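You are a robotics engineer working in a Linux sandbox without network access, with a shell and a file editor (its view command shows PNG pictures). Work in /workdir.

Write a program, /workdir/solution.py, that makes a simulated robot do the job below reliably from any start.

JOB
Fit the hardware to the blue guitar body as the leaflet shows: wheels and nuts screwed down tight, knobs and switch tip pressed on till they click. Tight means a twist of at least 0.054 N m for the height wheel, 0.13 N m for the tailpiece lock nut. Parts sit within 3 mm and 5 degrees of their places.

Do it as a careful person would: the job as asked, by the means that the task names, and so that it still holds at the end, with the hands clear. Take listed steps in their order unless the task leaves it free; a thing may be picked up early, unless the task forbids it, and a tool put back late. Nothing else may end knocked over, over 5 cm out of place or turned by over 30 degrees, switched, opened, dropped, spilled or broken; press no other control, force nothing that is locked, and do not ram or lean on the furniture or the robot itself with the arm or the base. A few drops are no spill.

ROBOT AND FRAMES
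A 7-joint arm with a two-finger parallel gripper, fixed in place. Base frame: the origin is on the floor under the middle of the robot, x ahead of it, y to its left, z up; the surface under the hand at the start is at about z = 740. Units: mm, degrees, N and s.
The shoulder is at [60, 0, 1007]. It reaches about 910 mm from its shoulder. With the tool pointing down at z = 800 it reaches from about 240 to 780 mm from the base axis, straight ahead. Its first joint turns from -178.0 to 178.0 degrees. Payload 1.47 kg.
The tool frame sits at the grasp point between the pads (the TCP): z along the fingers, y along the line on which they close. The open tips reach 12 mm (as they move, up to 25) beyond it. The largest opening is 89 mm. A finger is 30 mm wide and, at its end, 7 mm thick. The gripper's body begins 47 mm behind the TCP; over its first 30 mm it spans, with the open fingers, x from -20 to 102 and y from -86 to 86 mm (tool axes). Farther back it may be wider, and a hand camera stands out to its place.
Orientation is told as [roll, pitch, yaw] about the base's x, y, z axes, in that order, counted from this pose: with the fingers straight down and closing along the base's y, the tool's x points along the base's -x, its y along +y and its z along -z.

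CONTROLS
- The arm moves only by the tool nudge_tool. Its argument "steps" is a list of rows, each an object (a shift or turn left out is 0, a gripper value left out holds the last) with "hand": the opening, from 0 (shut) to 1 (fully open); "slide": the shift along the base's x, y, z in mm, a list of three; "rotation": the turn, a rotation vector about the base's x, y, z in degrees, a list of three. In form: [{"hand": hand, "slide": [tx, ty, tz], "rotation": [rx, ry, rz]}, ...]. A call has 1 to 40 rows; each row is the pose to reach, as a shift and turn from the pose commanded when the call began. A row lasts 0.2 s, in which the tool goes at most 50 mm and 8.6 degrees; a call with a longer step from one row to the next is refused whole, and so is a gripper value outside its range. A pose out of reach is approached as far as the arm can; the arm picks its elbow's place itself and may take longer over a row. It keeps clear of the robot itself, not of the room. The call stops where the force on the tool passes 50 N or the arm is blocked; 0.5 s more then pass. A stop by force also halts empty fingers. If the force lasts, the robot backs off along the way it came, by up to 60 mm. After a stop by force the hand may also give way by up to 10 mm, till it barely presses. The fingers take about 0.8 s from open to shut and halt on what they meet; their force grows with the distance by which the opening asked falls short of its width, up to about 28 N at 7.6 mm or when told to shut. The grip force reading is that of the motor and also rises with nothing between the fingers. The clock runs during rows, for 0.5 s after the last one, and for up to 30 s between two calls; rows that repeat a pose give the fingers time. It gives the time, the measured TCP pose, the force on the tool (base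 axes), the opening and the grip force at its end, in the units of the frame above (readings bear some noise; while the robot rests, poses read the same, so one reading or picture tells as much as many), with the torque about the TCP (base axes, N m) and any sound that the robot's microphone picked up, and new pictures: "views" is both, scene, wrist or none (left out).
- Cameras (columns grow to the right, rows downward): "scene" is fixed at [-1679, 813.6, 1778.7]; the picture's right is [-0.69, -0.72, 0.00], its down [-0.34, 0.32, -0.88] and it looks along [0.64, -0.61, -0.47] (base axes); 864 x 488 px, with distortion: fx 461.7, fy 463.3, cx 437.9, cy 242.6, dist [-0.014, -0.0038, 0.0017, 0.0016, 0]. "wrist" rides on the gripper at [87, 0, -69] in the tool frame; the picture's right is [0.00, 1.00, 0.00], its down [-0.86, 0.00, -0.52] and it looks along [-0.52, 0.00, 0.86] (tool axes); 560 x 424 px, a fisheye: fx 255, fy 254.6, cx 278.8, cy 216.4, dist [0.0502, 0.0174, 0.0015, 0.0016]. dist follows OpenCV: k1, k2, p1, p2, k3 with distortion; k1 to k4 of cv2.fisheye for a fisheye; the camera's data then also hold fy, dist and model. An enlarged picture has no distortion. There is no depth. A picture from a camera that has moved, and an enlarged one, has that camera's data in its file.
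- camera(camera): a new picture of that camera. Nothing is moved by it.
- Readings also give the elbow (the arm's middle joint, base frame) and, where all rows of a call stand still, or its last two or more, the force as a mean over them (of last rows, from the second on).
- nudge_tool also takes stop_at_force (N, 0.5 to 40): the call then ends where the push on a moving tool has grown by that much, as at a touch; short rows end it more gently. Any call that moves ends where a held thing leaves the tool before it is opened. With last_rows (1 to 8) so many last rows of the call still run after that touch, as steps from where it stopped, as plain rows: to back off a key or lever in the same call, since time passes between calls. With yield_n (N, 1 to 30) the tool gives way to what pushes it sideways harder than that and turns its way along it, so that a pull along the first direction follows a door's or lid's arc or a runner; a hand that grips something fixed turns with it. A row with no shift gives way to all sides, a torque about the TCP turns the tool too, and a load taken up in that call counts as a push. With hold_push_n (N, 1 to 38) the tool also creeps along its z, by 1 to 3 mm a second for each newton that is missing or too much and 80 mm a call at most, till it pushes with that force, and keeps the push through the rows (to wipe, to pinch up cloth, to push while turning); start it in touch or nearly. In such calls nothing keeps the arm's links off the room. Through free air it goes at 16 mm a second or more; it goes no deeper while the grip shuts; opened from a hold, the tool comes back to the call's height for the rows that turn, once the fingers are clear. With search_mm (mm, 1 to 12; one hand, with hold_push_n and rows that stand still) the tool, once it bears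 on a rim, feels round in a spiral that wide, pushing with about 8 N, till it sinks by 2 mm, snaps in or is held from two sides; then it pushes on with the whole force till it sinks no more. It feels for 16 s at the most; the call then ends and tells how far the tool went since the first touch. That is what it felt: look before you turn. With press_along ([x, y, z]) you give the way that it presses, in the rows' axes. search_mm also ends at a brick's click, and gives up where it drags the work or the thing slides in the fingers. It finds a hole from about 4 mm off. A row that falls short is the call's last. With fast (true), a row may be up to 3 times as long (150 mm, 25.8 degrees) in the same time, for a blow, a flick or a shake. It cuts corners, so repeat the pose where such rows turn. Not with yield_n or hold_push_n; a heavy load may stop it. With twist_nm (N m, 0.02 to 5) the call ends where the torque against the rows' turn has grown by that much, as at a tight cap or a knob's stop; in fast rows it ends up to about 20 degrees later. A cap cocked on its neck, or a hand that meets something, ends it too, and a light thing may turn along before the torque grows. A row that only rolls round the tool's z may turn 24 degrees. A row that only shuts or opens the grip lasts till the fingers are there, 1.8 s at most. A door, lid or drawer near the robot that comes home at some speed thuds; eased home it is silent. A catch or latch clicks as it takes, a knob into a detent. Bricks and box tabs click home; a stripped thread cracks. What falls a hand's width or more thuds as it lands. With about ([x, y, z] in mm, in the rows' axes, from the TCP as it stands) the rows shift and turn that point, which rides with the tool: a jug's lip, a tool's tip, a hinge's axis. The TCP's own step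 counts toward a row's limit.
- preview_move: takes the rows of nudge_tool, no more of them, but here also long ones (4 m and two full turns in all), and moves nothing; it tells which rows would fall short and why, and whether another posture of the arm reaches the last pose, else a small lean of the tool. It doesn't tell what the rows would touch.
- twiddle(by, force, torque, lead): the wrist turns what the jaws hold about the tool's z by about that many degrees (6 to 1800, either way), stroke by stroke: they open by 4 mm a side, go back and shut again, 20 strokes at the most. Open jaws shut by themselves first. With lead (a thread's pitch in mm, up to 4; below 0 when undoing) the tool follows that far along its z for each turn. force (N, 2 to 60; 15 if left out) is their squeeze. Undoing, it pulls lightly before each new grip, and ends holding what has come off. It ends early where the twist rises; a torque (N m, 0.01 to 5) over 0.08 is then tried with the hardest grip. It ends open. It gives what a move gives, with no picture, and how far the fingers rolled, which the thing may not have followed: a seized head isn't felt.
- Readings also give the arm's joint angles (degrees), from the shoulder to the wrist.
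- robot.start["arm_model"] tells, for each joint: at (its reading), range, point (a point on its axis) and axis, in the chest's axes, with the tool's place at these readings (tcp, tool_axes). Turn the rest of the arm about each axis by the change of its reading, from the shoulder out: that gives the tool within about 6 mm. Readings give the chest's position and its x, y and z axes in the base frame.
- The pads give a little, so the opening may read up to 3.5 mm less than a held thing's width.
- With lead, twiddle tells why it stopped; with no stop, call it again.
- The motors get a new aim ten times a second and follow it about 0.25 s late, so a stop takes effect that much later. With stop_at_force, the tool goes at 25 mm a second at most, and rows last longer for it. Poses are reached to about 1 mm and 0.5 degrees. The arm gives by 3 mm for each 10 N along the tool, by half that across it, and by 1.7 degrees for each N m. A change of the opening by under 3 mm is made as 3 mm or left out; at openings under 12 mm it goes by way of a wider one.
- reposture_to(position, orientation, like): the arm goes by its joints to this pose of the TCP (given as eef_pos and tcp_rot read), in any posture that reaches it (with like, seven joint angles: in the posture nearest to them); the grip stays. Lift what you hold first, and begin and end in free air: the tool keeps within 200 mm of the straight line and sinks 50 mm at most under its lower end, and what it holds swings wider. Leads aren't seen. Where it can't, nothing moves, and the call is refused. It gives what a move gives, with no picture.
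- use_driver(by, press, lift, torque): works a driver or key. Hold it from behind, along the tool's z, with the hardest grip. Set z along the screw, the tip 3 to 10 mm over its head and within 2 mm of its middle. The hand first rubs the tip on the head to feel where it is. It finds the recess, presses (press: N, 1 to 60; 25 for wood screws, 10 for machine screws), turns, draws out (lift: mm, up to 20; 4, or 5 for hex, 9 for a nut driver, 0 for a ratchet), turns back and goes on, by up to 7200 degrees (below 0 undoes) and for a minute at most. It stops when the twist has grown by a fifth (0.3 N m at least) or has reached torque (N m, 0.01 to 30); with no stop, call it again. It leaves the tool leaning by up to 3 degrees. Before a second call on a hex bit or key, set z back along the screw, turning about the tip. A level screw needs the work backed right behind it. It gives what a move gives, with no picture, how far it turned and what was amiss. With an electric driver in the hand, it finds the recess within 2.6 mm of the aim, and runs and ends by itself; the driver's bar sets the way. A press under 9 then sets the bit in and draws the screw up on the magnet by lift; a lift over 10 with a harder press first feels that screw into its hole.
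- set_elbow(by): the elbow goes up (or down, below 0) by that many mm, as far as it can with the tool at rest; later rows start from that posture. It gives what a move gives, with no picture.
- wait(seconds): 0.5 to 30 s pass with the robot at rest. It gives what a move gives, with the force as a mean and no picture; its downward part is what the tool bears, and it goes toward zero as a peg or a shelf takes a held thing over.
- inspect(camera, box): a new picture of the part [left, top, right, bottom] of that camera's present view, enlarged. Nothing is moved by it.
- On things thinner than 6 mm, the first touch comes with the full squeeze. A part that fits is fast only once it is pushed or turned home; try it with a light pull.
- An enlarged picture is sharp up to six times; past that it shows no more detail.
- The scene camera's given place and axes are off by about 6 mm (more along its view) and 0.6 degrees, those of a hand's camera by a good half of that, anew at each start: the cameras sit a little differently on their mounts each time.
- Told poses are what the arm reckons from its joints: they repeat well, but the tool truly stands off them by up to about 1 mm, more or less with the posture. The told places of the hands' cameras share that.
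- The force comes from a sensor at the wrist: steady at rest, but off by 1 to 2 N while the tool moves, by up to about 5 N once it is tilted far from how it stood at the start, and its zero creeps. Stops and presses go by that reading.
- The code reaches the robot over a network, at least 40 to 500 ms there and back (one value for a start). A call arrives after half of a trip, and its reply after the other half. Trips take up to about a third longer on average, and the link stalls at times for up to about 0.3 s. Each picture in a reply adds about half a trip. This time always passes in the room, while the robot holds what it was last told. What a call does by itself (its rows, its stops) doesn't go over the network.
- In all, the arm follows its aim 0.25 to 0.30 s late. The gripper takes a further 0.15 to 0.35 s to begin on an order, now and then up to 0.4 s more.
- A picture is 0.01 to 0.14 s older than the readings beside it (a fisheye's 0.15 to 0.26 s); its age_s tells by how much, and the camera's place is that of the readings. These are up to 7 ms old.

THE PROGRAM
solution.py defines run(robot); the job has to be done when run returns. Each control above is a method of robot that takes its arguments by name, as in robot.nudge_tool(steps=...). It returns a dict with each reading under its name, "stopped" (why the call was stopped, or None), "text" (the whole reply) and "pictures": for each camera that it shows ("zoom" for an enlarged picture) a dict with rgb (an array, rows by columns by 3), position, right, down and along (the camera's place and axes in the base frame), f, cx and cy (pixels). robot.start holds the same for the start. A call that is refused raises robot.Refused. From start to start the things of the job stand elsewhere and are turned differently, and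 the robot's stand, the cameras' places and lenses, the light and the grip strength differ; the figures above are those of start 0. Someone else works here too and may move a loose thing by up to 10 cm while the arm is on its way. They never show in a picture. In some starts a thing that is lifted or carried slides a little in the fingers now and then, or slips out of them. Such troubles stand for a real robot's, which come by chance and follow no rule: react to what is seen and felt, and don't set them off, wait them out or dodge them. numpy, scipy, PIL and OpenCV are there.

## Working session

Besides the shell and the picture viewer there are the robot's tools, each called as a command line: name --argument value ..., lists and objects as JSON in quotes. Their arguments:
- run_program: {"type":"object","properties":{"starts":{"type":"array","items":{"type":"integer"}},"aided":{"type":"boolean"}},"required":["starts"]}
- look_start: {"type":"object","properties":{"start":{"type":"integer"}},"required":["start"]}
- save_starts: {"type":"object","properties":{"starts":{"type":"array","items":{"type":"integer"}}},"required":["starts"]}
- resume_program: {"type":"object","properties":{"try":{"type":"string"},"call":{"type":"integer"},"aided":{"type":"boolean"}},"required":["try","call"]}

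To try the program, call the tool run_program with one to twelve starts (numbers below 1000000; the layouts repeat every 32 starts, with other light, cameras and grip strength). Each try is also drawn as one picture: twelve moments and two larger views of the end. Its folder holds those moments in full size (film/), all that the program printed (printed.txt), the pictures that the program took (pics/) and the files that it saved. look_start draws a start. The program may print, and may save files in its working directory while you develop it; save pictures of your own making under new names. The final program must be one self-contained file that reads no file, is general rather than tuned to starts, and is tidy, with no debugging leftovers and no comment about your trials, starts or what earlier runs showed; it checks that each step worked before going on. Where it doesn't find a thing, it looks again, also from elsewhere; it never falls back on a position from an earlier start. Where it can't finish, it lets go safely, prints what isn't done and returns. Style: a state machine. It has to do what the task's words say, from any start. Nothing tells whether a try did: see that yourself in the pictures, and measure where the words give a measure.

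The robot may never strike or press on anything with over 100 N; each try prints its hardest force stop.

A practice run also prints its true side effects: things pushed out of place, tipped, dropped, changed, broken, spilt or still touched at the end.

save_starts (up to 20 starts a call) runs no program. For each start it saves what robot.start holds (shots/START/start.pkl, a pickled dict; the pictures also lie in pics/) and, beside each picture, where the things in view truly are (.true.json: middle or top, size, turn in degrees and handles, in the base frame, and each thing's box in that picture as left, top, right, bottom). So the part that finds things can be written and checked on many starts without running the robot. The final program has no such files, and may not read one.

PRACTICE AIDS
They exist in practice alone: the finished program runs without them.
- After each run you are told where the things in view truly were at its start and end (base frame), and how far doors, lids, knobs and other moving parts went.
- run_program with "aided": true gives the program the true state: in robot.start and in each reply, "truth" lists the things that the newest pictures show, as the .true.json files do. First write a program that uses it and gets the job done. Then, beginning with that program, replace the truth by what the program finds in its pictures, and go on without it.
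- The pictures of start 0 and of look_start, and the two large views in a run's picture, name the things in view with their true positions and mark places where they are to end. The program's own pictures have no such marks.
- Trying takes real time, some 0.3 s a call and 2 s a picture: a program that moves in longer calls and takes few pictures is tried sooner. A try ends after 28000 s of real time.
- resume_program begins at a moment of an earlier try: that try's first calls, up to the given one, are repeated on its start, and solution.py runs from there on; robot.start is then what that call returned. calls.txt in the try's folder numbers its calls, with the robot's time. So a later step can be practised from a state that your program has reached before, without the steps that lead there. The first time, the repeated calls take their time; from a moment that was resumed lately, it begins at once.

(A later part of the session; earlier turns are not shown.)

```bash
cd /workdir && cat src/f_world.py src/g_eyes.py src/h_body.py src/i_find.py
```

```text
# ---------------------------------------------------------------- what stands where

MAP_LOW, MAP_SIZE = np.array([-700.0, -400.0]), (1400, 1000)
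LEAFLET_HALF, LEAFLET_RISE, LEAFLET_RUN, LEAFLET_DEPTH = 210.0, 265.0, 150.0, 195.0


class Part:
    """A part where it was last seen, or is thought to be.

    fresh: seen from close by and not touched since; fitted: put at its place; fast: screwed tight or clicked home.
    """

    def __init__(self, kind, pose, fresh=False):
        self.kind, self.pose, self.fresh, self.fitted, self.fast = kind, pose, fresh, False, False

    def hides(self, points, eye):
        way = points[:, None] + unit(eye - points)[:, None] * np.arange(1, 70, 1.5)[:, None]
        return (self.kind.distance(self.pose.local(way)) < 0.7).any(1)

    @property
    def centre(self):
        return self.pose @ self.kind.middle


class Relief:
    """The height of everything, on a millimetre grid that lies along the work board."""

    def __init__(self, board, heights):
        self.board, self.heights, self.grown = board, heights, {0: heights}

    def cells(self, points):
        return self.board.local(points)[..., :2] - MAP_LOW

    def at(self, points, margin=0):
        """The greatest height within a margin of each point; with a margin below zero, the least."""
        if margin not in self.grown:
            disc = cv2.getStructuringElement(cv2.MORPH_ELLIPSE if abs(margin) < 5 else cv2.MORPH_RECT, (2 * abs(margin) + 1,) * 2)
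            self.grown[margin] = (cv2.dilate if margin > 0 else cv2.erode)(self.heights, disc)
        cell = np.clip(np.rint(self.cells(points)).astype(int), 0, np.subtract(MAP_SIZE, 1))
        return self.grown[margin][cell[..., 1], cell[..., 0]]

    def clearance(self, points, margin=0):
        return (points[..., 2] - self.at(points, margin)).min(-1)

    def fill(self, outline, height):
        cv2.fillPoly(self.heights, [np.rint(self.cells(outline) * 16).astype(np.int32)], float(height), shift=4)

    def add(self, solid, pose):
        """Raises the relief to a solid's upper side."""
        hull = pose @ solid.hull()
        planes = ConvexHull(np.column_stack([self.cells(hull), hull[:, 2]])).equations
        low = np.clip(np.floor(self.cells(hull).min(0)).astype(int), 0, MAP_SIZE)
        high = np.clip(np.ceil(self.cells(hull).max(0)).astype(int) + 1, 0, MAP_SIZE)
        patch = self.heights[low[1]:high[1], low[0]:high[0]]
        if patch.size:
            inside = np.zeros(patch.shape, np.uint8)
            cv2.fillConvexPoly(inside, cv2.convexHull(np.rint((self.cells(hull) - low) * 16).astype(np.int32)), 1, shift=4)
            roofs = np.unique(planes[planes[:, 2] > 0.15].round(4), axis=0)
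            cells = np.dstack(np.meshgrid(np.arange(low[0], high[0]), np.arange(low[1], high[1])))
            top = (-(cells @ roofs[:, :2].T + roofs[:, 3]) / roofs[:, 2]).min(-1)
            np.maximum(patch, np.where(inside > 0, top, 0), out=patch, casting="unsafe")

    def hides(self, points, eye):
        """Which points have something between them and an eye."""
        rays = unit(eye - points)
        way = points[:, None] + rays[:, None] * np.r_[2:20:1.5, 20:100:4][:, None]
        return (way[..., 2] < self.at(way) - 1.0).any(1)


def level(outline, z=0.0):
    return np.column_stack([outline, np.full(len(outline), z)])


def rectangle(half, at=(0, 0), z=0.0):
    return level(np.array([(1, 1), (-1, 1), (-1, -1), (1, -1)]) * half + at, z)


class World:
    """The body and the work board (top faces), the leaflet (front edge) and the parts, as last seen."""

    def __init__(self, body):
        self.body = body
        self.board = body @ Pose((1, 0, -BODY_HEIGHT))
        self.leaflet = None
        self.parts = []
        self.clutter = np.zeros((0, 3))

    @property
    def bench(self):
        return self.board.p[2] - BOARD_HEIGHT

    def missing(self, kinds):
        """Those of the kinds of which fewer parts are known than the job needs."""
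        return [kind for kind in kinds if sum(part.kind is kind for part in self.parts) < sum(step.kind is kind for step in STEPS)]

    def add(self, part):
        """Takes in a part that has been seen, in place of any loose one that was thought to lie within it."""
        self.parts = [other for other in self.parts if other.fitted or part.kind.distance(part.pose.local(other.centre)) > 0] + [part]

    def move_body(self, body):
        for part in self.parts:
            if part.fitted:
                part.pose = body @ self.body.inverse() @ part.pose
        self.body = body

    def ground(self):
        """The relief of the broad surfaces alone."""
        return self.relief(self.parts, pins=False)

    def relief(self, without=(), pins=True):
        """Everything but the given parts, with or without the body's fittings and the board's stands."""
        relief = Relief(self.board, np.full(MAP_SIZE[::-1], self.bench, np.float32))
        relief.fill(self.board @ rectangle(np.subtract(BOARD_HALF, 0.5)), self.board.p[2])
        relief.fill(self.body @ level(BODY_OUTLINE), self.body.p[2])
        for at in (NECK_CAVITY, BRIDGE_CAVITY):
            relief.fill(self.body @ rectangle(np.subtract(CAVITY_HALF, 0.5), at), self.body.p[2] - CAVITY_DEPTH)
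        if self.leaflet is not None:
            for rise in np.arange(0, LEAFLET_RISE + 1, 5.0):
                front = max(rise - 5, 0) * LEAFLET_RUN / LEAFLET_RISE
                half = (LEAFLET_HALF + 3, (LEAFLET_DEPTH - front) / 2)
                relief.fill(self.leaflet @ rectangle(half, (0, front + half[1])), self.bench + rise)
        fixtures = [(self.body, at, solids) for at, solids in FITTINGS] + [(self.board, at, solids) for at, _, solids in STANDS]
        for frame, at, solids in fixtures if pins else ():
            for solid in solids:
                relief.add(solid, frame @ Pose((*at, 0)))
        for part in self.parts:
            if part not in without:
                for solid in part.kind.solids:
                    relief.add(solid, part.pose)
        return relief


def behind(*things):
    """Tells which points a view does not show, as the hand or one of the things (reliefs, parts) is in the way."""
    def hidden(points, view):
        return np.any([view.behind_hand(points), *(thing.hides(points, view.camera.p) for thing in things)], 0)
    return hidden


def hand_clearance(relief, tool, opening, margin=1):
    """How far the finger ends stay above things, and the rest of the hand (with more room round it)."""
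    ends, rest = hand_points(round(opening))
    return min(relief.clearance(tool @ ends, margin), relief.clearance(tool @ rest, 8) - 4)


# ---------------------------------------------------------------- looking


class Eyes:
    """The hand's camera: where to put it, and its pictures."""

    def __init__(self, robot, arm):
        self.robot, self.arm = robot, arm
        picture = robot.start["pictures"]["wrist"]
        self.lens = {key: picture[key] for key in ("f", "fy", "cx", "cy", "dist")}
        self.size = np.array(picture["rgb"].shape[1::-1])
        self.seat = arm.tool.inverse() @ Pose(picture["position"], np.array([picture[k] for k in ("right", "down", "along")]).T)
        self.mount = Pose()
        self.grip_offset = np.zeros(3)

    def fisheye(self, local):
        """Pixels in the plain picture of points in the camera's axes."""
        off = np.hypot(local[..., 0], local[..., 1])[..., None] + 1e-9
        theta = np.arctan2(off, local[..., 2:])
        bent = theta * (1 + sum(k * theta ** (2 * i + 2) for i, k in enumerate(self.lens["dist"])))
        return local[..., :2] / off * bent * [self.lens["f"], self.lens["fy"]] + [self.lens["cx"], self.lens["cy"]]

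    def in_sight(self, tool, points, opening):
        """The share of points that the camera sees past the hand."""
        local = tool.local(points)
        pixels = self.fisheye(self.seat.local(local))
        inside = (pixels > 12).all(1) & (pixels < self.size - 12).all(1) & (np.linalg.norm(pixels - self.size / 2, axis=1) < 230)
        return (inside & ~behind_hand(local, self.seat.p, opening)).mean()

    def stance(self, relief, eye, points, opening=FULL_OPENING):
        """A tool pose with the camera at eye and the points in sight, or None."""
        outward = np.cross(heading(self.arm.azimuth(eye)), Z)
        now = self.arm.roll_of(self.arm.tool)
        choices = []
        for lean in (0, 15, 30, 45):
            for roll in [now, *range(-150, 151, 15)]:
                R = hand_axes(self.arm.azimuth(eye) - roll, outward * lean)
                tool = Pose(eye - R @ self.seat.p, R)
                seen = self.in_sight(tool, points, opening)
                choices.append((abs(roll - now) + 0.3 * abs(roll) + 5 * lean + 1500 * (1 - seen), seen, tool))
        for _, seen, tool in sorted(choices, key=lambda choice: choice[0]):
            near = np.linalg.norm((tool.p - self.arm.shoulder)[:2]) < 195
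            if seen > 0.6 and not near and hand_clearance(relief, tool, opening, 8) > 12 and self.arm.posture(tool, 12) is not None:
                return tool
        return None

    def shoot(self, points):
        """An enlarged picture round some points, from where the hand is."""
        pixels = self.fisheye((self.arm.tool @ self.seat @ self.mount).local(points))
        middle, half = (pixels.max(0) + pixels.min(0)) / 2, max(np.ptp(pixels, axis=0).max() / 2, 40)
        low = np.clip(middle - half, 0, self.size - 40)
        box = np.r_[low, np.clip(middle + half, low + 40, self.size)]
        picture = self.robot.inspect(camera="wrist", box=[int(b) for b in box])["pictures"]["zoom"]
        return View(picture, self.seat, self.mount, self.arm.opening)


def ball(centre, radius):
    return centre + radius * np.vstack([np.eye(3), -np.eye(3), [np.zeros(3)]])


def travel(arm, relief, goal, opening=None, load=None, room=14.0):
    """Goes up, across and down to a pose, no higher than the way needs. load: points of a held thing, in tool axes."""
    widths = {round(arm.opening), round(arm.opening if opening is None else opening)}

    def lack(pose):
        clear = min(hand_clearance(relief, pose, width, 8) for width in widths)
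        if load is not None:
            clear = min(clear, relief.clearance(pose @ load, 8))
        return max(room - clear, 0)

    count = int(np.linalg.norm(goal.p - arm.tool.p) / 12 + abs(arm.roll_of(goal) - arm.roll_of(arm.tool)) / 8) + 2
    way = [arm.between(arm.aim, goal, i / count) for i in range(count + 1)]
    for pose in way[1:-1]:
        out = (pose.p - arm.shoulder) * [1, 1, 0]
        pose.p += unit(out) * max(215 - np.linalg.norm(out), 0)
    lifts = np.array([lack(pose) for pose in way])
    heights = np.array([pose.p[2] for pose in way]) + lifts
    heights = np.minimum(np.maximum.accumulate(heights), np.maximum.accumulate(heights[::-1])[::-1])
    heights = np.maximum.reduce([heights, np.r_[heights[0], heights[:-1]], np.r_[heights[1:], heights[-1]]])
    way = [Pose([*pose.p[:2], z], pose.R) for pose, z in zip(way, heights)]
    if opening is not None and lifts[0] > 0:
        arm.move(way[0])
    arm.move(*way[:-1:3], way[-1], goal, opening=opening)
    arm.raise_elbow()


# ---------------------------------------------------------------- finding the body and truing the camera

ROUGH_BENCH = 740.0


def rough_body(rgb, project):
    """The body's pose to a few millimetres from its blue, and how well it matched (1 at best)."""
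    step, low, z = 5.0, np.array([-500.0, -1000.0]), ROUGH_BENCH + BOARD_HEIGHT + BODY_HEIGHT
    cells = np.dstack(np.meshgrid(np.arange(320), np.arange(400)))
    colour = sample(rgb.astype(np.float32), project(np.dstack([cells * step + low, np.full(cells.shape[:2], z)])))
    blue = (colour[..., 2] - colour[..., 0]) / (colour[..., 2] + colour[..., 0] + 20) > 0.15
    unknown = (colour.max(-1) < 45) | (colour.min(-1) > 190)
    evidence = np.where(blue, 1, np.where(unknown, 0, -1)).astype(np.float32)
    best = (-1.0, None)
    for yaw in range(0, 360, 3):
        inside = np.zeros((105, 105), np.uint8)
        outline = level(BODY_OUTLINE) @ turn(Z, yaw).T
        cv2.fillPoly(inside, [np.rint((outline[:, :2] / step + 52) * 16).astype(np.int32)], 1, shift=4)
        template = 2.0 * inside - cv2.dilate(inside, np.ones((9, 9), np.uint8))
        _, score, _, at = cv2.minMaxLoc(cv2.matchTemplate(evidence, template.astype(np.float32), cv2.TM_CCORR))
        if score / np.abs(template).sum() > best[0]:
            best = (score / np.abs(template).sum(), Pose([*(np.add(at, 52) * step + low), z], turn(Z, yaw)))
    return best[1], best[0]


def calibrate(body, views):
    """Fits the body's pose, at the height it has, and the camera's error on its mount together."""
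    edges, mount = EXACT_EDGES, Pose()
    maps = [EdgeMap(view, 2, round(6 * view.scale(body.p))) for view in views]
    stiffness = 8 / np.r_[20, 20, 0.001, np.radians([0.05, 0.05, 5]), [4] * 3, np.radians([0.5] * 3)] ** 2
    for reach in (14, 14, 7, 7, 4, 4, 2, 2, 1, 1, 0.6, 0.6, 0.6):
        off = np.r_[np.zeros(3), np.cross(body.axis, Z), -mount.p, -np.radians(turn_vector(mount.R))]
        H, g = np.diag(stiffness), stiffness * off
        for view, edge_map in zip(views, maps):
            shift = edge_map.best_shift(edges, body) if reach > 2 else np.zeros(2)
            points, normal, gap, found, weight, scale = match_edges(edges, body, view, min(reach, 2), behind(), shift)
            J = np.hstack(edge_equations(points, normal, view, body.p))
            w = trust(gap, found, weight, min(reach, 2), scale) / (1 + (np.linalg.norm(shift) / scale / reach * 2) ** 2) ** 2
            H += J.T @ (J * w[:, None])
            g += J.T @ (w * (gap + normal @ shift))
        step = np.linalg.solve(H, g)
        body = Pose(body.p + step[:3], spin(step[3:6]) @ body.R)
        mount = mount @ Pose(step[6:9], spin(step[9:]))
        for view in views:
            view.camera = view.told @ mount
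    return body, mount


def patch(frame, u, v, z=0.0):
    """A grid of points over ranges of a frame's x and y."""
    return frame @ level(np.dstack(np.meshgrid(np.linspace(*u, 5), np.linspace(*v, 5))).reshape(-1, 2), z)


def leaflet_edge(world, view):
    """The middle of the leaflet's front edge on the bench, from where its white paper begins; or None."""
    u, v = np.arange(-400, 560, 2.0), np.arange(178, 330, 1.0)
    grid = world.board @ np.dstack([*np.meshgrid(u, v), np.full((len(v), len(u)), -BOARD_HEIGHT)])
    colour = sample(view.rgb, view.project(grid)).astype(float)
    bench = np.median(colour[:20][colour[:20].max(-1) > 0], 0)
    paper = (colour.min(-1) > 1.3 * bench.min()) & (np.ptp(colour / bench.mean(), axis=-1) < 0.25 * colour.mean(-1) / bench.mean())
    paper = cv2.morphologyEx(paper.astype(np.uint8), cv2.MORPH_OPEN, np.ones((3, 21), np.uint8))
    columns = np.flatnonzero(paper.any(0))
    front = np.column_stack([u[columns], v[paper.argmax(0)[columns]]])
    best = np.zeros(len(front), bool)
    for a, b in zip(front[::4], front[50::4]):
        on_line = np.abs(np.cross(level(front - a), unit(level([b - a])))[:, 2]) < 2.5
        best = on_line if on_line.sum() > best.sum() and abs(bearing(b - a)) < 20 else best
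    if best.sum() < 100:
        return None
    slope, offset = np.polyfit(*front[best].T, 1)
    middle = (front[best, 0].min() + front[best, 0].max()) / 2
    return world.board @ Pose((middle, slope * middle + offset, -BOARD_HEIGHT), turn(Z, bearing((1, slope))))


# ---------------------------------------------------------------- telling the parts

GRID = 2.0
SMALL = 20.0


def unexplained(world, view, middle, half, on_body):
    """The places round a point of the board's frame where a view shows edges or colours that nothing known accounts for."""
    relief, surfaces = world.relief(), world.ground()
    u, v = (np.arange(m - half, m + half, GRID) for m in middle)
    local = level(np.dstack(np.meshgrid(u, v)).reshape(-1, 2))
    points = world.board @ local
    ground = surfaces.at(points)
    points[:, 2] = ground + 3
    uv = view.project(points)
    limit = np.maximum(ground if on_body else 0, world.board.p[2]) + 1
    free = view.shows(uv) & (relief.at(points, 2) < limit)
    along, back = world.leaflet.local(points)[:, :2].T
    free &= (np.abs(along) > LEAFLET_HALF + 10) | (back < -6)
    free[free] = ~behind(relief)(points[free], view)
    free = cv2.erode(free.reshape(len(v), len(u)).astype(np.uint8), np.ones((5, 5), np.uint8), borderValue=1)
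    strength = sample(EdgeMap(view, 2, 0, [(BOARD_EDGES, world.board)]).maps.max(0).astype(np.float32), uv / 2)
    free *= ((local[:, 1] > BENCH_FRONT + 1) & (np.abs(local[:, 0]) < BENCH_HALF)).reshape(free.shape)
    flat = (free.ravel() > 0) & (surfaces.at(points, 8) == surfaces.at(points, -8))
    odd = off_colour(sample(cv2.blur(view.rgb, (3, 3)), uv), np.where(flat, ground, 0))
    return points[without_lines(free * ((strength > 20) | odd).reshape(free.shape)).ravel() > 0]


def off_colour(colours, surfaces):
    """Which colours differ from the usual one of their surface (a number above zero), other than by shade."""
    colours, odd = np.sqrt(colours + 12.0), np.zeros(len(colours), bool)
    for on in (surfaces == surface for surface in np.unique(surfaces[surfaces > 0])):
        usual = np.median(colours[on], 0)
        shade = np.clip(colours[on] @ usual / (usual @ usual), 0.3, 1.2)
        odd[on] = np.linalg.norm(colours[on] - shade[:, None] * usual, axis=1) > 2.2
    return odd


def without_lines(marks):
    """A mask without its thin lines. Small outlines are filled first, so that a faint part stays."""
    filled = cv2.morphologyEx(marks, cv2.MORPH_CLOSE, cv2.getStructuringElement(cv2.MORPH_ELLIPSE, (9, 9)), borderValue=0)
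    marks, filled = (cv2.morphologyEx(mask, cv2.MORPH_OPEN, np.ones((3, 3), np.uint8), borderValue=0) for mask in (marks, filled))
    _, labels, boxes, _ = cv2.connectedComponentsWithStats(filled)
    return np.where(boxes[labels, 2:4].max(-1) * GRID < 2 * SMALL, filled, marks)


def likeliest_cluster(points):
    """Of the groups of points that hang together, the middle and radius of the one most like a part; or None."""
    if len(points) == 0:
        return None
    cells = np.rint((points[:, :2] - points[:, :2].min(0)) / GRID).astype(int)
    image = np.zeros(cells.max(0) + 1, np.uint8)
    image[tuple(cells.T)] = 1
    count, labels = cv2.connectedComponents(cv2.dilate(image, np.ones((3, 3), np.uint8)))
    best = (0, None)
    for label in range(1, count):
        group = points[labels[tuple(cells.T)] == label]
        middle, radius = cv2.minEnclosingCircle(group[:, :2].astype(np.float32))
        rank = min(len(group), 2 * radius ** 2) * (1 if radius < 62 else 0.001)
        if radius >= 62:
            middle, radius = group[plan_distance(group[:, :2], middle).argmax(), :2], 50
        if len(group) > 10 and rank > best[0]:
            best = (rank, (np.array([*middle, np.median(group[:, 2])]), radius))
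    return best[1]


def resting_axes(kind, slopes):
    """The ways a part may lie; one that is not round lies on a face, level or on one of the slopes (rotations)."""
    if kind.round:
        return [turn(heading(a), tilt) for tilt in np.arange(9) * 22.5
                for a in np.linspace(0, 360, 1 + int(23 * math.sin(math.radians(tilt))), endpoint=False)]
    sweeps = ((0, 180), (90, 180)) if kind in REVERSIBLE else ((0, 180), (90, 360), (180, 180))
    return [slope @ turn(Z, yaw) @ turn(Y, roll)
            for slope in slopes for roll, sweep in sweeps for yaw in np.arange(0, sweep, 200 / kind.half[1])]


def slopes_near(world, spot, radius):
    """Level, and the tilts of a thing that leans on an edge of the board or on what stands on the body."""
    local = world.board.local(spot)
    if local[2] > BOARD_HEIGHT:
        return [np.eye(3)] + [turn(heading(a), 16) for a in range(0, 360, 60)]
    downhill = [world.board.R[:, k] * np.sign(local[k]) for k in (0, 1) if abs(abs(local[k]) - BOARD_HALF[k]) < radius]
    return [np.eye(3)] + [turn(np.cross(Z, way), tilt) for way in downhill for tilt in (12, 24, 36)]


def has_tint(kind, pose, views):
    colours = []
    for view in views:
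        points, centre = projected_edges(kind.edges, pose, view)[0], pose @ kind.middle
        uv = view.project(centre + 0.85 * (points - centre))
        colours.append(sample(view.rgb, uv[view.shows(uv)]).astype(float))
    red, _, blue = np.vstack([*colours, np.zeros((1, 3))]).T
    return kind.tint[0] < np.percentile((red - blue) / (red + blue + 20), 70) <= kind.tint[1]


def match(kind, pose, views, hidden):
    """The share of a part's edges that views show, and the length of edge that this rests on."""
    share, count = agreement(kind.edges, pose, views, hidden, 0.25 + kind.radius / 200)
    return share, count * kind.pitch / len(views)


def settle(world, kind, pose, views, hidden):
    """A part at a pose that fits the views: the right way up if either will do, and level if it nearly is."""
    outward = unit((pose.p - world.board.p) * [1, 1, 0])
    if kind in REVERSIBLE and pose.axis @ (Z + 0.4 * outward) < 0:
        pose = pose.turned(turn(pose.R[:, 1], 180), pose @ kind.middle)
    centre = pose @ kind.middle
    rise = world.ground().at(centre) + TIP_LYING_HEIGHT - centre[2]
    if kind is SWITCH_TIP and abs(angle(pose.axis, Z) - TIP_LYING_TILT) < 9 and abs(rise) < 1.5:
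        pose = pose.turned(turn(np.cross(Z, pose.axis), TIP_LYING_TILT - angle(pose.axis, Z)), centre).shifted(Z * rise)
    if angle(pose.axis, Z) < 6:
        pose = pose.turned(swing(pose.axis, Z), pose @ kind.middle)
        pose = fit_pose(kind.edges, pose, views, (0.7, 0.5, 0.5), (2, 2, 2, 0.01, 0.01, 2), hidden)
    return Part(kind, pose, fresh=True)


def refine(kind, pose, views, hidden):
    reaches = [min(reach, max(kind.radius / 6, 2)) for reach in (4, 4, 3, 3, 2, 2, 1.2, 1.2, 0.7, 0.5, 0.5)]
    return fit_pose(kind.edges, pose, views, reaches, (4, 4, 4, 15, 15, 15), hidden)


def recognise(world, views, spot, reach, shapes):
    """The part, of one of the shapes, that views show within reach of a spot; or None."""
    ground, hidden = world.ground(), behind(world.relief(pins=False))
    levels = np.r_[ground.at(ball(spot, 14)), world.relief().at(spot)]
    spot = np.array([*spot[:2], (levels.min() + levels.max()) / 2])
    across, up = np.linspace(-reach, reach, 41), np.linspace(-1, 1, 15) * (np.ptp(levels) / 2 + 1.5)
    offsets = np.stack(np.meshgrid(across, across, up), -1).reshape(-1, 3)
    maps, lookups = [], []
    for view in views:
        cells = np.rint((view.project(spot + offsets) - view.project(spot)) / 4).astype(int)
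        maps.append(EdgeMap(view, 4, np.abs(cells).max(), [(BOARD_EDGES, world.board)]))
        lookups.append((cells + maps[-1].span) @ [1, 2 * maps[-1].span + 1])
    best = (0, None, None)
    for kinds in shapes:
        kind, guesses, tried = kinds[0], [], []
        for R in resting_axes(kind, slopes_near(world, spot, kind.radius)):
            pose = Pose(spot - R @ kind.middle - Z * ((kind.hull - kind.middle) @ R[2]).min(), R)
            scores = sum(m.scores(kind.edges, pose).ravel()[lookup] for m, lookup in zip(maps, lookups))
            guesses.append((scores.max(), pose.shifted(offsets[scores.argmax()])))
        for _, pose in sorted(guesses, key=lambda guess: -guess[0])[:60]:
            if sum(angle(pose.axis, axis) < 50 for axis in tried) > 3:
                continue
            tried.append(pose.axis)
            pose = refine(kind, pose, views, hidden)
            share, length = match(kind, pose, views, hidden)
            merit = (share - 0.3) * length * (0.7 if kind is BRIDGE and pose.axis[2] < -0.5 else 1)
            taken = any(part.kind.distance(part.pose.local(pose @ kind.middle)) < 0 for part in world.parts)
            if merit > best[0] and share > 0.45 and not taken and ground.clearance(pose @ kind.hull, -3) > -3.5:
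                named = [k for k in kinds if has_tint(k, pose, views)]
                best = (merit, named[0], pose) if named else best
    merit, kind, pose = best
    return settle(world, kind, pose, views, hidden) if kind and merit > 1.2 * kind.radius else None


def follow(edges, pose, view, search, slack, hidden, axes=np.eye(3)):
    """Fits a shape to one view, first looking for it up to search mm aside. Gives its pose and the share of edges met."""
    scale = view.scale(pose.p)
    shift = EdgeMap(view, 3, math.ceil(search * scale / 3)).best_shift(edges, pose, hidden)
    guess = pose.shifted(view.on_level(view.project(pose.p) + shift, pose.p[2]) - pose.p)
    fits = [fit_pose(edges, start, [view], (1.5, 1.2, 0.8, 0.5, 0.5), slack, hidden, axes) for start in (pose, guess)]
    shares = [agreement(edges, fit, [view], hidden, 0.35)[0] for fit in fits]
    better = int(shares[1] > 1.15 * shares[0])
    return fits[better], shares[better]
```

```bash
cd /workdir && cat src/j_scout.py src/k_plan.py
```

```text
ZONE_HALF = 125.0
NEAR_ZONES = [(180, -105), (390, -105), (390, 105), (180, 105), (-190, 105), (-400, 105), (-400, -105), (-190, -105)]
FAR_ZONES = [(0, -105), (0, 105), (580, -105), (580, 105), (-590, 105), (-590, -105)]


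class Scout:
    """Finds out where everything is."""

    def __init__(self, robot, arm, eyes):
        self.robot, self.arm, self.eyes = robot, arm, eyes
        self.world = None

    def look(self, eye, points, relief=None):
        """A view of some points from eye, or None if the camera cannot get there."""
        relief = relief or self.world.relief()
        tool = self.eyes.stance(relief, eye, points, self.arm.opening)
        if tool is None:
            return None
        travel(self.arm, relief, tool)
        return self.eyes.shoot(points)

    def find_body(self):
        arm, eyes = self.arm, self.eyes
        picture = self.robot.start["pictures"]["wrist"]
        for azimuth in (0, 50, -50, 100, -100, None):
            camera = arm.tool @ eyes.seat
            body, match = rough_body(picture["rgb"], lambda points: eyes.fisheye(camera.local(points)))
            if match > 0.4:
                break
            if azimuth is None:
                raise Trouble("the guitar body is not in sight")
            arm.move(Pose([*arm.tool.p[:2], ROUGH_BENCH + 350], arm.tool.R))
            arm.move(Pose(heading(azimuth) * 400 + Z * (ROUGH_BENCH + 350), hand_axes(azimuth)))
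            picture = self.robot.camera(camera="wrist")["pictures"]["wrist"]
        arm.move(Pose([*arm.tool.p[:2], max(arm.tool.p[2], ROUGH_BENCH + 330)], arm.tool.R), opening=FULL_OPENING)
        self.world = World(body)
        view = self.look(body @ (0, 30, 360), patch(body, (-230, 250), (-170, 170)))
        if view is None:
            raise Trouble("the guitar body is out of reach")
        body, match = rough_body(view.rgb, view.project)
        body = fit_pose(OUTLINE_EDGES, body, [view], (10, 10, 6, 6, 3, 3), (20, 20, 1, 0.05, 0.05, 5), behind())
        self.world = World(body)
        self.world.leaflet = self.find_leaflet()

    def true_camera(self):
        """Feels the height of the body, then fits the camera's mount to views of the body from all round."""
        arm, eyes, world = self.arm, self.eyes, self.world
        relief, spot = world.relief(), world.body @ (-35, -55, 0)
        above = Pose(spot + Z * (tip_reach(20) + 12), hand_axes(arm.azimuth(spot)))
        travel(arm, relief, above, opening=20)
        fingers = eyes.shoot(arm.tool @ ball(Z * 12, 24))
        if not arm.feel(-Z * 24, 2.0, 0.6):
            raise Trouble("the body's top was not felt")
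        body = Pose([*world.body.p[:2], arm.tool.p[2] - tip_reach(arm.opening)], world.body.R)
        arm.move(above)
        views, tools = [], []
        stations = [((-50, 25), (-125, 65), (-45, 95)), ((100, -40), (45, 165), (-140, 50))]
        for (at, *ranges), way in zip(stations, (1, -1)):
            for roll, height in ((-150, 110), (-90, 70), (-30, 110), (30, 70), (90, 110), (150, 70))[::way]:
                spot = body @ (*at, height)
                travel(arm, relief, Pose(spot, hand_axes(arm.azimuth(spot) - roll)), opening=FULL_OPENING)
                tools.append(arm.tool)
                views.append(eyes.shoot(patch(body, *ranges, 10)))
        seats = [tool.inverse() @ view.told for tool, view in zip(tools, views)]
        eyes.seat = Pose(np.mean([seat.p for seat in seats], 0), Rotation.from_matrix([seat.R for seat in seats]).mean().as_matrix())
        arm.bias = np.mean([tool.p - (view.told @ eyes.seat.inverse()).p for tool, view in zip(tools, views)], 0)
        arm.aim = arm.aim.shifted(-arm.bias)
        body, eyes.mount = calibrate(body, views)
        match = agreement(EXACT_EDGES, body, views, behind())[0]
        if match < 0.45:
            raise Trouble("the body's fittings are not where its outline puts them")
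        fingers.camera, fingers.tool = fingers.told @ eyes.mount, fingers.told @ eyes.seat.inverse()
        seen = fit_pose(finger_edges(fingers.opening), fingers.tool, [fingers], (1.5, 1, 0.5, 0.5), (1, 1, 0.01, 0.01, 0.01, 0.01))
        eyes.grip_offset = fingers.tool.local(seen.p) * Y
        self.world = World(body)
        self.world.leaflet = world.leaflet
        self.world.leaflet = self.find_leaflet()

    def find_leaflet(self):
        world = self.world
        for u in (90, 0, 180):
            view = self.look(world.body @ (u, 80, 360), patch(world.board, (u - 290, u + 290), (170, 280), -BOARD_HEIGHT))
            leaflet = view and leaflet_edge(world, view)
            if leaflet:
                return leaflet
        return world.board @ Pose((90, BOARD_HALF[1] + 25, -BOARD_HEIGHT))

    def follow_body(self):
        """Looks at the body again, as it may have been moved."""
        world = self.world
        view = self.look(world.body @ (0, 20, 330), patch(world.body, (-300, 300), (-220, 220)))
        if view is None:
            raise Trouble("the guitar body is out of reach")
        rough, share = rough_body(view.rgb, view.project)
        moved = share > 0.4 and plan_distance(rough @ (200, 0, 0), world.body @ (200, 0, 0)) + plan_distance(rough.p, world.body.p) > 20
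        body = Pose([*rough.p[:2], world.body.p[2]], rough.R) if moved else world.body
        slack = (20, 20, 0.01, 0.01, 0.01, 5)
        world.move_body(fit_pose(OUTLINE_EDGES, body, [view], (12, 12, 8, 6, 4, 3, 2), slack, behind()))
        views = [self.look(world.body @ (u, v, 220), patch(world.body, (u - 70, u + 70), (v - 70, v + 70))) for u, v in ((-60, 25), (105, -45))]
        hidden = behind(world.relief(pins=False))
        world.move_body(fit_pose(EXACT_EDGES, world.body, [v for v in views if v], (3, 3, 2, 2, 1, 1, 0.6), slack, hidden))

    def views_round(self, centre, radius, without=()):
        """Close views of a place from three sides, steeper where something is in the way."""
        relief, views = self.world.relief(), []
        others, first = self.world.relief(without, pins=False), yaw_and_lean(self.arm.tool.R)[0]
        rim = np.array([centre + heading(a) * 8 for a in range(0, 360, 45)])
        rim[:, 2] = max(centre[2], others.at(centre))
        for side in (0, 120, 240):
            for aside, up in ((75, 185), (50, 195), (25, 200), (0, 215), (-40, 240)):
                eye = centre + heading(first + side) * aside + Z * up
                view = (aside <= 0 or others.hides(rim, eye).mean() < 0.4) and self.look(eye, ball(centre, radius), relief)
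                if view:
                    views.append(view)
                    break
        return views

    def examine(self, spot, size):
        """The part at a spot where something of about a size (radius) lies, or None."""
        small = size < SMALL
        views = self.views_round(spot + Z * (3 if small else 7), 32 if small else 75)
        shapes = [kinds for kinds in SHAPES if (kinds[0].radius < SMALL or not small)]
        part = recognise(self.world, views, spot, 12 if small else 32, shapes) if len(views) > 1 else None
        if part and not small and part.kind.radius < SMALL:
            return self.examine(part.centre - Z * 3, part.kind.radius)
        return part

    def locate(self, part):
        """Looks closely at a part that is thought to lie at its pose. Gives it as it is seen, or None."""
        world, kind = self.world, part.kind
        views = self.views_round(part.centre, kind.radius + 20, [part])
        world.parts.remove(part)
        if len(views) < 2:
            return None
        hidden = behind(world.relief(pins=False))
        pose = refine(kind, part.pose, views, hidden)
        if match(kind, pose, views, hidden)[0] > 0.6 and angle(pose.axis, Z) < 5 and has_tint(kind, pose, views):
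            found = settle(world, kind, pose, views, hidden)
        else:
            found = recognise(world, views, part.centre, 20, [[kind]])
        if found:
            world.add(found)
        return found

    def search(self, zones, on_body, kinds):
        """Looks over zones (middles in the board's frame) and examines what shows. Tells whether all of the kinds are found."""
        world, marks, views = self.world, [np.zeros((0, 3))], []
        for u, v in zones:
            points = patch(world.board, (u - ZONE_HALF, u + ZONE_HALF), (max(v - ZONE_HALF, BENCH_FRONT - 20), v + ZONE_HALF))
            for nearer in (1, 0.8, 0.6):
                view = self.look(world.board @ (u * nearer, v * nearer, 300), points)
                if view:
                    views.append(((u, v), view))
                    break
        hidden = behind(world.relief())
        world.board = fit_pose(BOARD_EDGES, world.board, [view for _, view in views], (3, 2, 1), (1, 1, 0.01, 0.001, 0.001, 0.1), hidden)
        marks = np.vstack(marks + [unexplained(world, view, middle, ZONE_HALF, on_body) for middle, view in views])
        world.clutter = marks
        views.clear()
        for _ in range(30):
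            cluster = likeliest_cluster(marks)
            if cluster is None or not world.missing(kinds):
                break
            spot, size = cluster
            part = self.examine(spot, max(size, min(kind.radius for kind in world.missing(kinds))))
            if part:
                world.add(part)
                outline = cv2.convexHull((part.pose @ part.kind.hull)[:, :2].astype(np.float32))
                marks = marks[[cv2.pointPolygonTest(outline, (x, y), True) < -0.6 * part.kind.height - 4 for x, y, _ in marks]]
                world.clutter = marks
            else:
                marks = marks[plan_distance(marks, spot) > size + 1]
        return not world.missing(kinds)


# ---------------------------------------------------------------- choosing grasps and places

STANDOFF = 32.0
TWIST = 50.0
SHOVE = 30.0
WIDEST = FULL_OPENING - 2.5

# Where a part's waist may lie on the pads, from the middle of the finger tips.
OFFSETS = np.array([(x, 0, -depth) for x in (-17, -14, -11.5, -9, -5, 0, 5, 9, 11.5, 14, 17)
                    for depth in (-6, -2, 0.5, 2, 3, 4, 5, 6.5, 8, 11, 14)], float)
CORNERS = np.array([(x * side, 0, -depth) for side in (1, -1) for x, depth in ((13.0, 4.0), (13.4, 3.6), (13.8, 3.2))])


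class Grasp(NamedTuple):
    """The tool's pose, the opening on the way in, the part's width, its pose in the shut jaws, and a pose to let it go in."""
    tool: Pose
    opening: float
    width: float
    held: Pose
    refuge: Pose


def way_in(axes):
    """The steepest way down between the jaws."""
    return unit(axes[:, 1] * axes[2, 1] - Z)


def pinches(part):
    """Ways to close the jaws on a part: their line, the part's line that comes to lie on it, the width, and a cost."""
    kind, pose = part.kind, part.pose
    if kind.round:
        across = unit(np.cross(Z, pose.axis) + 1e-6 * X)
        lines = [(turn(pose.axis, a) @ across, 2 * kind.half[0], 0) for a in range(0, 360, 15)]
        lines += [(pose.axis * way, kind.height, 25) for way in (1, -1)]
    else:
        lines = [(line * way, width, 0.1 * width + 25 * (width > 80))
                 for line, width in zip(pose.R.T, [*2 * kind.half, kind.height]) for way in (1, -1)]
    ways = [(line, line, width, cost + 45 * abs(line[2])) for line, width, cost in lines if abs(line[2]) < 0.6 and width < WIDEST]
    for _, line, width, cost in list(ways):
        if width < 20 and (not kind.round or abs(line[2]) < 0.1 and abs(pose.axis[2]) < 0.3):
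            skewed = [turn(Z, skew) @ unit(line * [1, 1, 0]) for skew in (0, 20, -20, 40, -40)]
            ways += [(jaws, line, width, 0.3 * cost + 12 + 1.2 * angle(jaws, line)) for jaws in skewed if angle(jaws, line) > 3]
    return ways


def ways_down(kind, axes, width):
    """For a part with the given axes in the tool: the directions in the tool that could point down to set it down.

    Each comes with its cost, which is least if the part then falls the way it is wanted, and with how far
    the hand reaches below the part if that is held at the middle of the finger tips.
    """
    boxes = hand_boxes(width + 6) - Z * tip_reach(width)
    foot = -axes[:, 2]
    leans = [0] if kind is SWITCH_TIP else np.unique(np.minimum(np.arange(0, 61, 6), angle(Z, foot)))
    downs = [turn(np.cross(Z, foot) + 1e-6 * Y, lean) @ Z for lean in leans]
    downs += [] if kind.round else [turn(axes[:, 1], roll) @ foot for roll in range(-90, 91, 10)]
    downs = np.array([down for down in downs if down[2] > 0.49])
    leans = np.degrees(np.arccos(downs[:, 2].clip(0, 1)))
    lowest = np.maximum(downs[:, None] * boxes[:, 0], downs[:, None] * boxes[:, 1]).sum(2)
    lowest[:, 10:] += 10
    overhang = lowest.max(1) + 0.8 - ((kind.hull - Z * kind.waist) @ axes.T @ downs.T).max(0)
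    x, y, z = (downs @ axes).T
    tilt = np.degrees(np.arctan2(np.hypot(x, y) if kind.round else np.abs(x), -z))
    tipping = math.degrees(math.atan2(kind.half[0], kind.middle[2])) - (0 if kind.round else 4 + 14 * np.abs(downs[:, 1]))
    on_side = 100 + 0.8 * np.abs(tilt - 85) + 100 * (tilt > 168 - tipping)
    cost = on_side if kind is SWITCH_TIP else np.where(tilt < tipping - (12 if kind.round else 3), tilt ** 2 / 60, on_side)
    cost += 0.2 * leans + (0 if kind.round else 80 * y ** 2 + 200 * (np.abs(y) > 0.3))
    return downs, cost, overhang


def grip_cost(kind, axes, offsets):
    """For a part with the given axes in the tool: holding it near an edge of the pads, or far from its waist, is less sure."""
    flat = not kind.round or abs(axes[1, 2]) > 0.9
    extents = np.r_[np.minimum(0.6 * kind.half, 18) * flat, 0.33 * kind.height]
    steps = np.array(list(itertools.product(np.linspace(-1, 1, 5), repeat=3)))
    x, _, z = (offsets[:, None] + steps * extents @ axes.T).T
    bite = np.minimum(15 - np.abs(x), -z - PAD_SETBACK).max(0)
    overhang = np.maximum(np.abs(offsets[:, 0]) - 8, 0) + np.maximum(offsets[:, 2] + 5, 0)
    return np.where(bite > 1.5, 45 / np.maximum(bite - 0.8, 0.1), np.inf) + overhang + 0.1 * np.abs(offsets[:, 0])


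def drop_cost(drop):
    return 2.5 * np.maximum(drop, 0) + 0.3 * np.maximum(drop, 0) ** 2


def cheapest_first(choices):
    """The choices without their leading cost, in its order."""
    return [choice[1:] for choice in sorted(choices, key=lambda choice: choice[0])]


class Planner:
    """Chooses how to take a part, and how to hold it at its place or to set it down. shunned: tool axes that failed."""

    def __init__(self, arm, eyes, world, part, step, shunned):
        self.arm, self.eyes, self.world, self.part, self.step, self.shunned = arm, eyes, world, part, step, shunned
        self.relief = world.relief([part])
        self.reachable = {}

    def arm_fits(self, tool):
        """Whether the joints allow a pose and the way up from it, with the forearm and the wrist clear."""
        if abs(self.arm.roll_of(tool)) > 155 or plan_distance(tool.p, self.arm.shoulder) < 200:
            return False
        key = (*np.rint(tool.p / 12), *tool.R.round(2).ravel())
        if key not in self.reachable:
            joints = self.arm.posture(tool, 15)
            self.reachable[key] = joints is not None and self.arm.posture(tool.shifted(Z * 70), 8) is not None
            if self.reachable[key]:
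                points = self.arm.chain(joints)[1]
                self.reachable[key] = self.relief.clearance(np.vstack([np.linspace(points[3], points[5], 6), points[6:]]), 60) > 62
        return self.reachable[key]

    def room_for(self, tool, opening, least=0.5):
        """Whether the hand is clear at a pose and on its way there, and the arm allows it."""
        backs = np.linspace(0, STANDOFF, 5 if abs(tool.R[2, 1]) > 0.05 else 1)
        way = (tool.shifted(-way_in(tool.R) * back) for back in backs)
        return all(hand_clearance(self.relief, pose, opening) > least for pose in way) and self.arm_fits(tool)

    def grasp(self, part, axes, line, width, offset):
        """The grasp with the part's waist at an offset from the middle of the finger tips, if there is room for it."""
        waist, least = part.pose @ (Z * part.kind.waist), 0.0 if part.kind is SWITCH_TIP else 0.5
        tool = Pose(waist - axes @ (offset + self.eyes.grip_offset + Z * tip_reach(width)), axes)
        pinched = part.pose.turned(swing(line, axes[:, 1]), waist)
        if hand_clearance(self.relief, tool, width) < least:
            return None
        if angle(line, axes[:, 1]) > 3 and self.relief.clearance(pinched @ part.kind.edges.point) < -4:
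            return None
        x, y, _ = (tool.local(part.pose @ part.kind.edges.point) - self.eyes.grip_offset).T
        needed = 2 * np.abs(y[np.abs(x) < 24]).max(initial=width / 2)
        for opening in (min(needed + spare, FULL_OPENING) for spare in (9, 5)):
            if needed < WIDEST and self.room_for(tool, opening, least):
                return Grasp(tool, opening, width, tool.inverse() @ pinched, tool)
        return None

    def approaches(self, part, pitches):
        """Tool axes for each way of taking a part, with the part's line and width and a cost."""
        for jaws, line, width, cost in pinches(part):
            for pitch in pitches:
                fingers = turn(jaws, pitch) @ unit(jaws * jaws[2] - Z)
                axes = np.column_stack([np.cross(jaws, fingers), jaws, fingers])
                probe = Pose(part.centre - 20 * fingers, axes)
                if np.linalg.norm(probe.p - 247 * fingers - self.arm.shoulder) < 735:
                    failed = sum(np.linalg.norm(turn_vector(axes @ R.T)) < 25 for R in self.shunned)
                    yield axes, line, width, cost + 0.3 * abs(pitch) + 0.06 * abs(self.arm.roll_of(probe)) + 40 * failed

    def direct_grasp(self, part):
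        """A grasp with which a part can go straight to its place, or None. The switch tip is taken lying, at a slant."""
        kind, choices = part.kind, []
        for axes, line, width, cost in self.approaches(part, (0, 55, -55, 60, -60, 50, -50)):
            lean = angle(axes[:, 2], -part.pose.axis)
            if angle(line, axes[:, 1]) > 0.5 or width > FULL_OPENING - 9:
                continue
            if lean < 0.5 and part.pose.axis[2] > 0.999:
                choices += [(cost + 30 * up + 9 * abs(x), axes, line, width, np.array([x, 0, kind.tips + up - kind.waist]))
                            for up in (0, 0.7, 1.5, 2.9) for x in (0, 5, -5, 9, -9)]
            elif lean < 42 and kind is SWITCH_TIP and abs(line[2]) < 0.1:
                choices += [(cost + abs(lean - 35) + 10 * offset[2], axes, line, width, offset) for offset in CORNERS]
        for choice in cheapest_first(choices):
            grasp = self.grasp(part, *choice)
            if grasp and self.hold_at(grasp):
                return grasp
        return None

    def hold_at(self, grasp):
        """The part's pose in the body's frame when caught at its place, turned so that the hand has room; or None."""
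        step, choices = self.step, []
        for yaw in range(0, 360, 15 if step.kind.round else 180):
            place = Pose((*step.at, step.caught), turn(Z, yaw))
            tool = self.world.body @ place @ grasp.held.inverse()
            choices.append((abs(self.arm.roll_of(tool)) + 0.3 * np.linalg.norm(turn_vector(tool.R @ grasp.tool.R.T)), place, tool))
        for place, tool in cheapest_first(choices):
            sweep = (0, -TWIST / 2, TWIST / 2) if step.kind.round else (0,)
            if all(self.room_for(tool.turned(turn(Z, a), self.world.body @ place.p), grasp.width + 1, -0.5) for a in sweep):
                return place
        return None

    def staging_grasp(self):
        """A grasp with which the part can be set down nearer to upright and within easy reach, or None."""
        part, choices, stageable = self.part, [], {}
        floor = self.relief.at(ball(part.centre, 25)).min()
        for axes, line, width, cost in self.approaches(part, range(-60, 61, 10)):
            held = axes.T @ swing(line, axes[:, 1]) @ part.pose.R
            downs, down_cost, overhang = ways_down(part.kind, held, width)
            costs = (down_cost[:, None] + drop_cost(overhang[:, None] - downs @ OFFSETS.T)).min(0) + grip_cost(part.kind, held, OFFSETS)
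            lowest = (part.pose @ (Z * part.kind.waist))[2] - OFFSETS @ axes[2] - np.abs(axes[2, :2]) @ (16, width / 2 + 2)
            choices += [(cost + costs[i], axes, line, width, OFFSETS[i]) for i in np.flatnonzero((costs < np.inf) & (lowest > floor))]
        for choice in cheapest_first(choices):
            grasp = stageable.get(choice[0].tobytes(), True) and self.grasp(part, *choice)
            refuge = grasp and self.staging_pose(grasp)
            if refuge:
                return grasp._replace(refuge=refuge)
            if grasp:
                stageable[choice[0].tobytes()] = False
        return None

    def staging_pose(self, grasp):
        """The tool's pose in which to let the held part go over a free place of the board, or None."""
        kind = self.part.kind
        waist = grasp.held @ (Z * kind.waist)
        downs, cost, overhang = ways_down(kind, grasp.held.R, grasp.width)
        drop = overhang - downs @ (waist - Z * tip_reach(grasp.width))
        for i in np.argsort(cost + drop_cost(drop))[:2]:
            height = self.world.board.p[2] + max(drop[i], 0) + ((grasp.held @ kind.hull - waist) @ downs[i]).max()
            for spot in self.free_spots:
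                tools = [Pose(np.array([*spot[:2], height]) - R @ waist, R)
                         for R in (turn(Z, yaw) @ swing(downs[i], -Z) for yaw in range(0, 360, 20))]
                for tool in sorted(tools, key=lambda tool: abs(self.arm.roll_of(tool))):
                    if self.room_for(tool, grasp.width + 6) and (kind is not SWITCH_TIP or self.takes_tip(tool @ grasp.held)):
                        return tool
        return None

    def takes_tip(self, pose):
        """Whether the switch tip could be taken to its place if it lay about so."""
        lying = Pose([*pose.p[:2], self.world.board.p[2] + TIP_LYING_HEIGHT], swing(pose.axis, pose.axis * [1, 1, 0]) @ pose.R)
        return all(self.direct_grasp(Part(SWITCH_TIP, lying.turned(turn(Z, a), lying.p))) for a in (-12, 12))

    def free_spots(self):
        """A few roomy places on the board within easy reach, the best first."""
        board, relief = self.world.board, self.relief
        u, v = np.arange(-450, 451, 5.0), np.arange(-175, 176, 5.0)
        points = board @ level(np.dstack(np.meshgrid(u, v)).reshape(-1, 2))
        free = (np.abs(relief.at(points, 3) - board.p[2]) < 0.5).reshape(len(v), len(u))
        free[[0, -1]] = free[:, [0, -1]] = False
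        cells = np.rint((board.local(self.world.clutter)[:, :2] - [u[0], v[0]]) / 5).astype(int)
        free[np.clip(cells[:, 1], 0, len(v) - 1), np.clip(cells[:, 0], 0, len(u) - 1)] = False
        room = 5 * cv2.distanceTransform(free.astype(np.uint8), cv2.DIST_L2, 5).ravel() - self.part.kind.radius
        reach = plan_distance(points, self.arm.shoulder)
        by_body = relief.at(points, 60) > self.world.body.p[2] - 1
        cost = 0.03 * plan_distance(points, self.part.centre) - np.minimum(room, 45) + 15 * by_body
        cost += 0.2 * np.maximum(np.abs(reach - 480) - 100, 0)
        cost[(room < 3) | (reach < 290) | (reach > 680)] = np.inf
        spots = []
        while len(spots) < 8 and np.isfinite(cost.min()):
            spots.append(points[cost.argmin()])
            cost[plan_distance(points, spots[-1]) < 60] = np.inf
        return spots

    def shove(self):
        """For a part that lies too near something: the open hand's pose with a pad behind one end, and the way to push."""
        part, everything, choices = self.part, self.world.relief(), []
        long_way = unit((part.pose.axis if part.kind.round else part.pose.R[:, 1]) * [1, 1, 0] + 1e-6 * X)
        hull = part.pose @ part.kind.hull
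        for along, side in ((long_way * end, side) for end in (1, -1) for side in (1, -1)):
            crowded = (self.relief.at(hull + turn(Z, 90 * side) @ along * 14, 2) - hull[:, 2].min()).clip(0).mean()
            for slant, aside, lean, roll in itertools.product((70, 45, 30, 20), (0, 6, 11), (0, 15, 30), (90, -90)):
                way = turn(Z, slant * side) @ along
                touch = hull[hull @ way < (hull @ way).min() + 0.1].mean(0)
                axes = turn(way, lean * np.sign(np.cross(Z, way) @ (touch - self.arm.shoulder))) @ hand_axes(bearing(way) + roll)
                pad = np.array([*touch[:2], hull[:, 2].min() + 2.5 + 16 * abs(axes[2, 0])]) - 3 * way + turn(Z, 90 * side) @ way * aside
                tool = Pose(pad + way * FULL_OPENING / 2 - axes[:, 2] * tip_reach(FULL_OPENING), axes)
                choices.append((100 * crowded - slant + aside + 2 * lean + 0.05 * abs(self.arm.roll_of(tool)), tool, way * SHOVE))
        for tool, push in cheapest_first(choices)[:len(choices) // 2]:
            free = all(self.room_for(tool.shifted(push * share), FULL_OPENING) for share in (0, 0.5, 1))
            if free and hand_clearance(everything, tool, FULL_OPENING) > 0.5:
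                return tool, push
        return None
```

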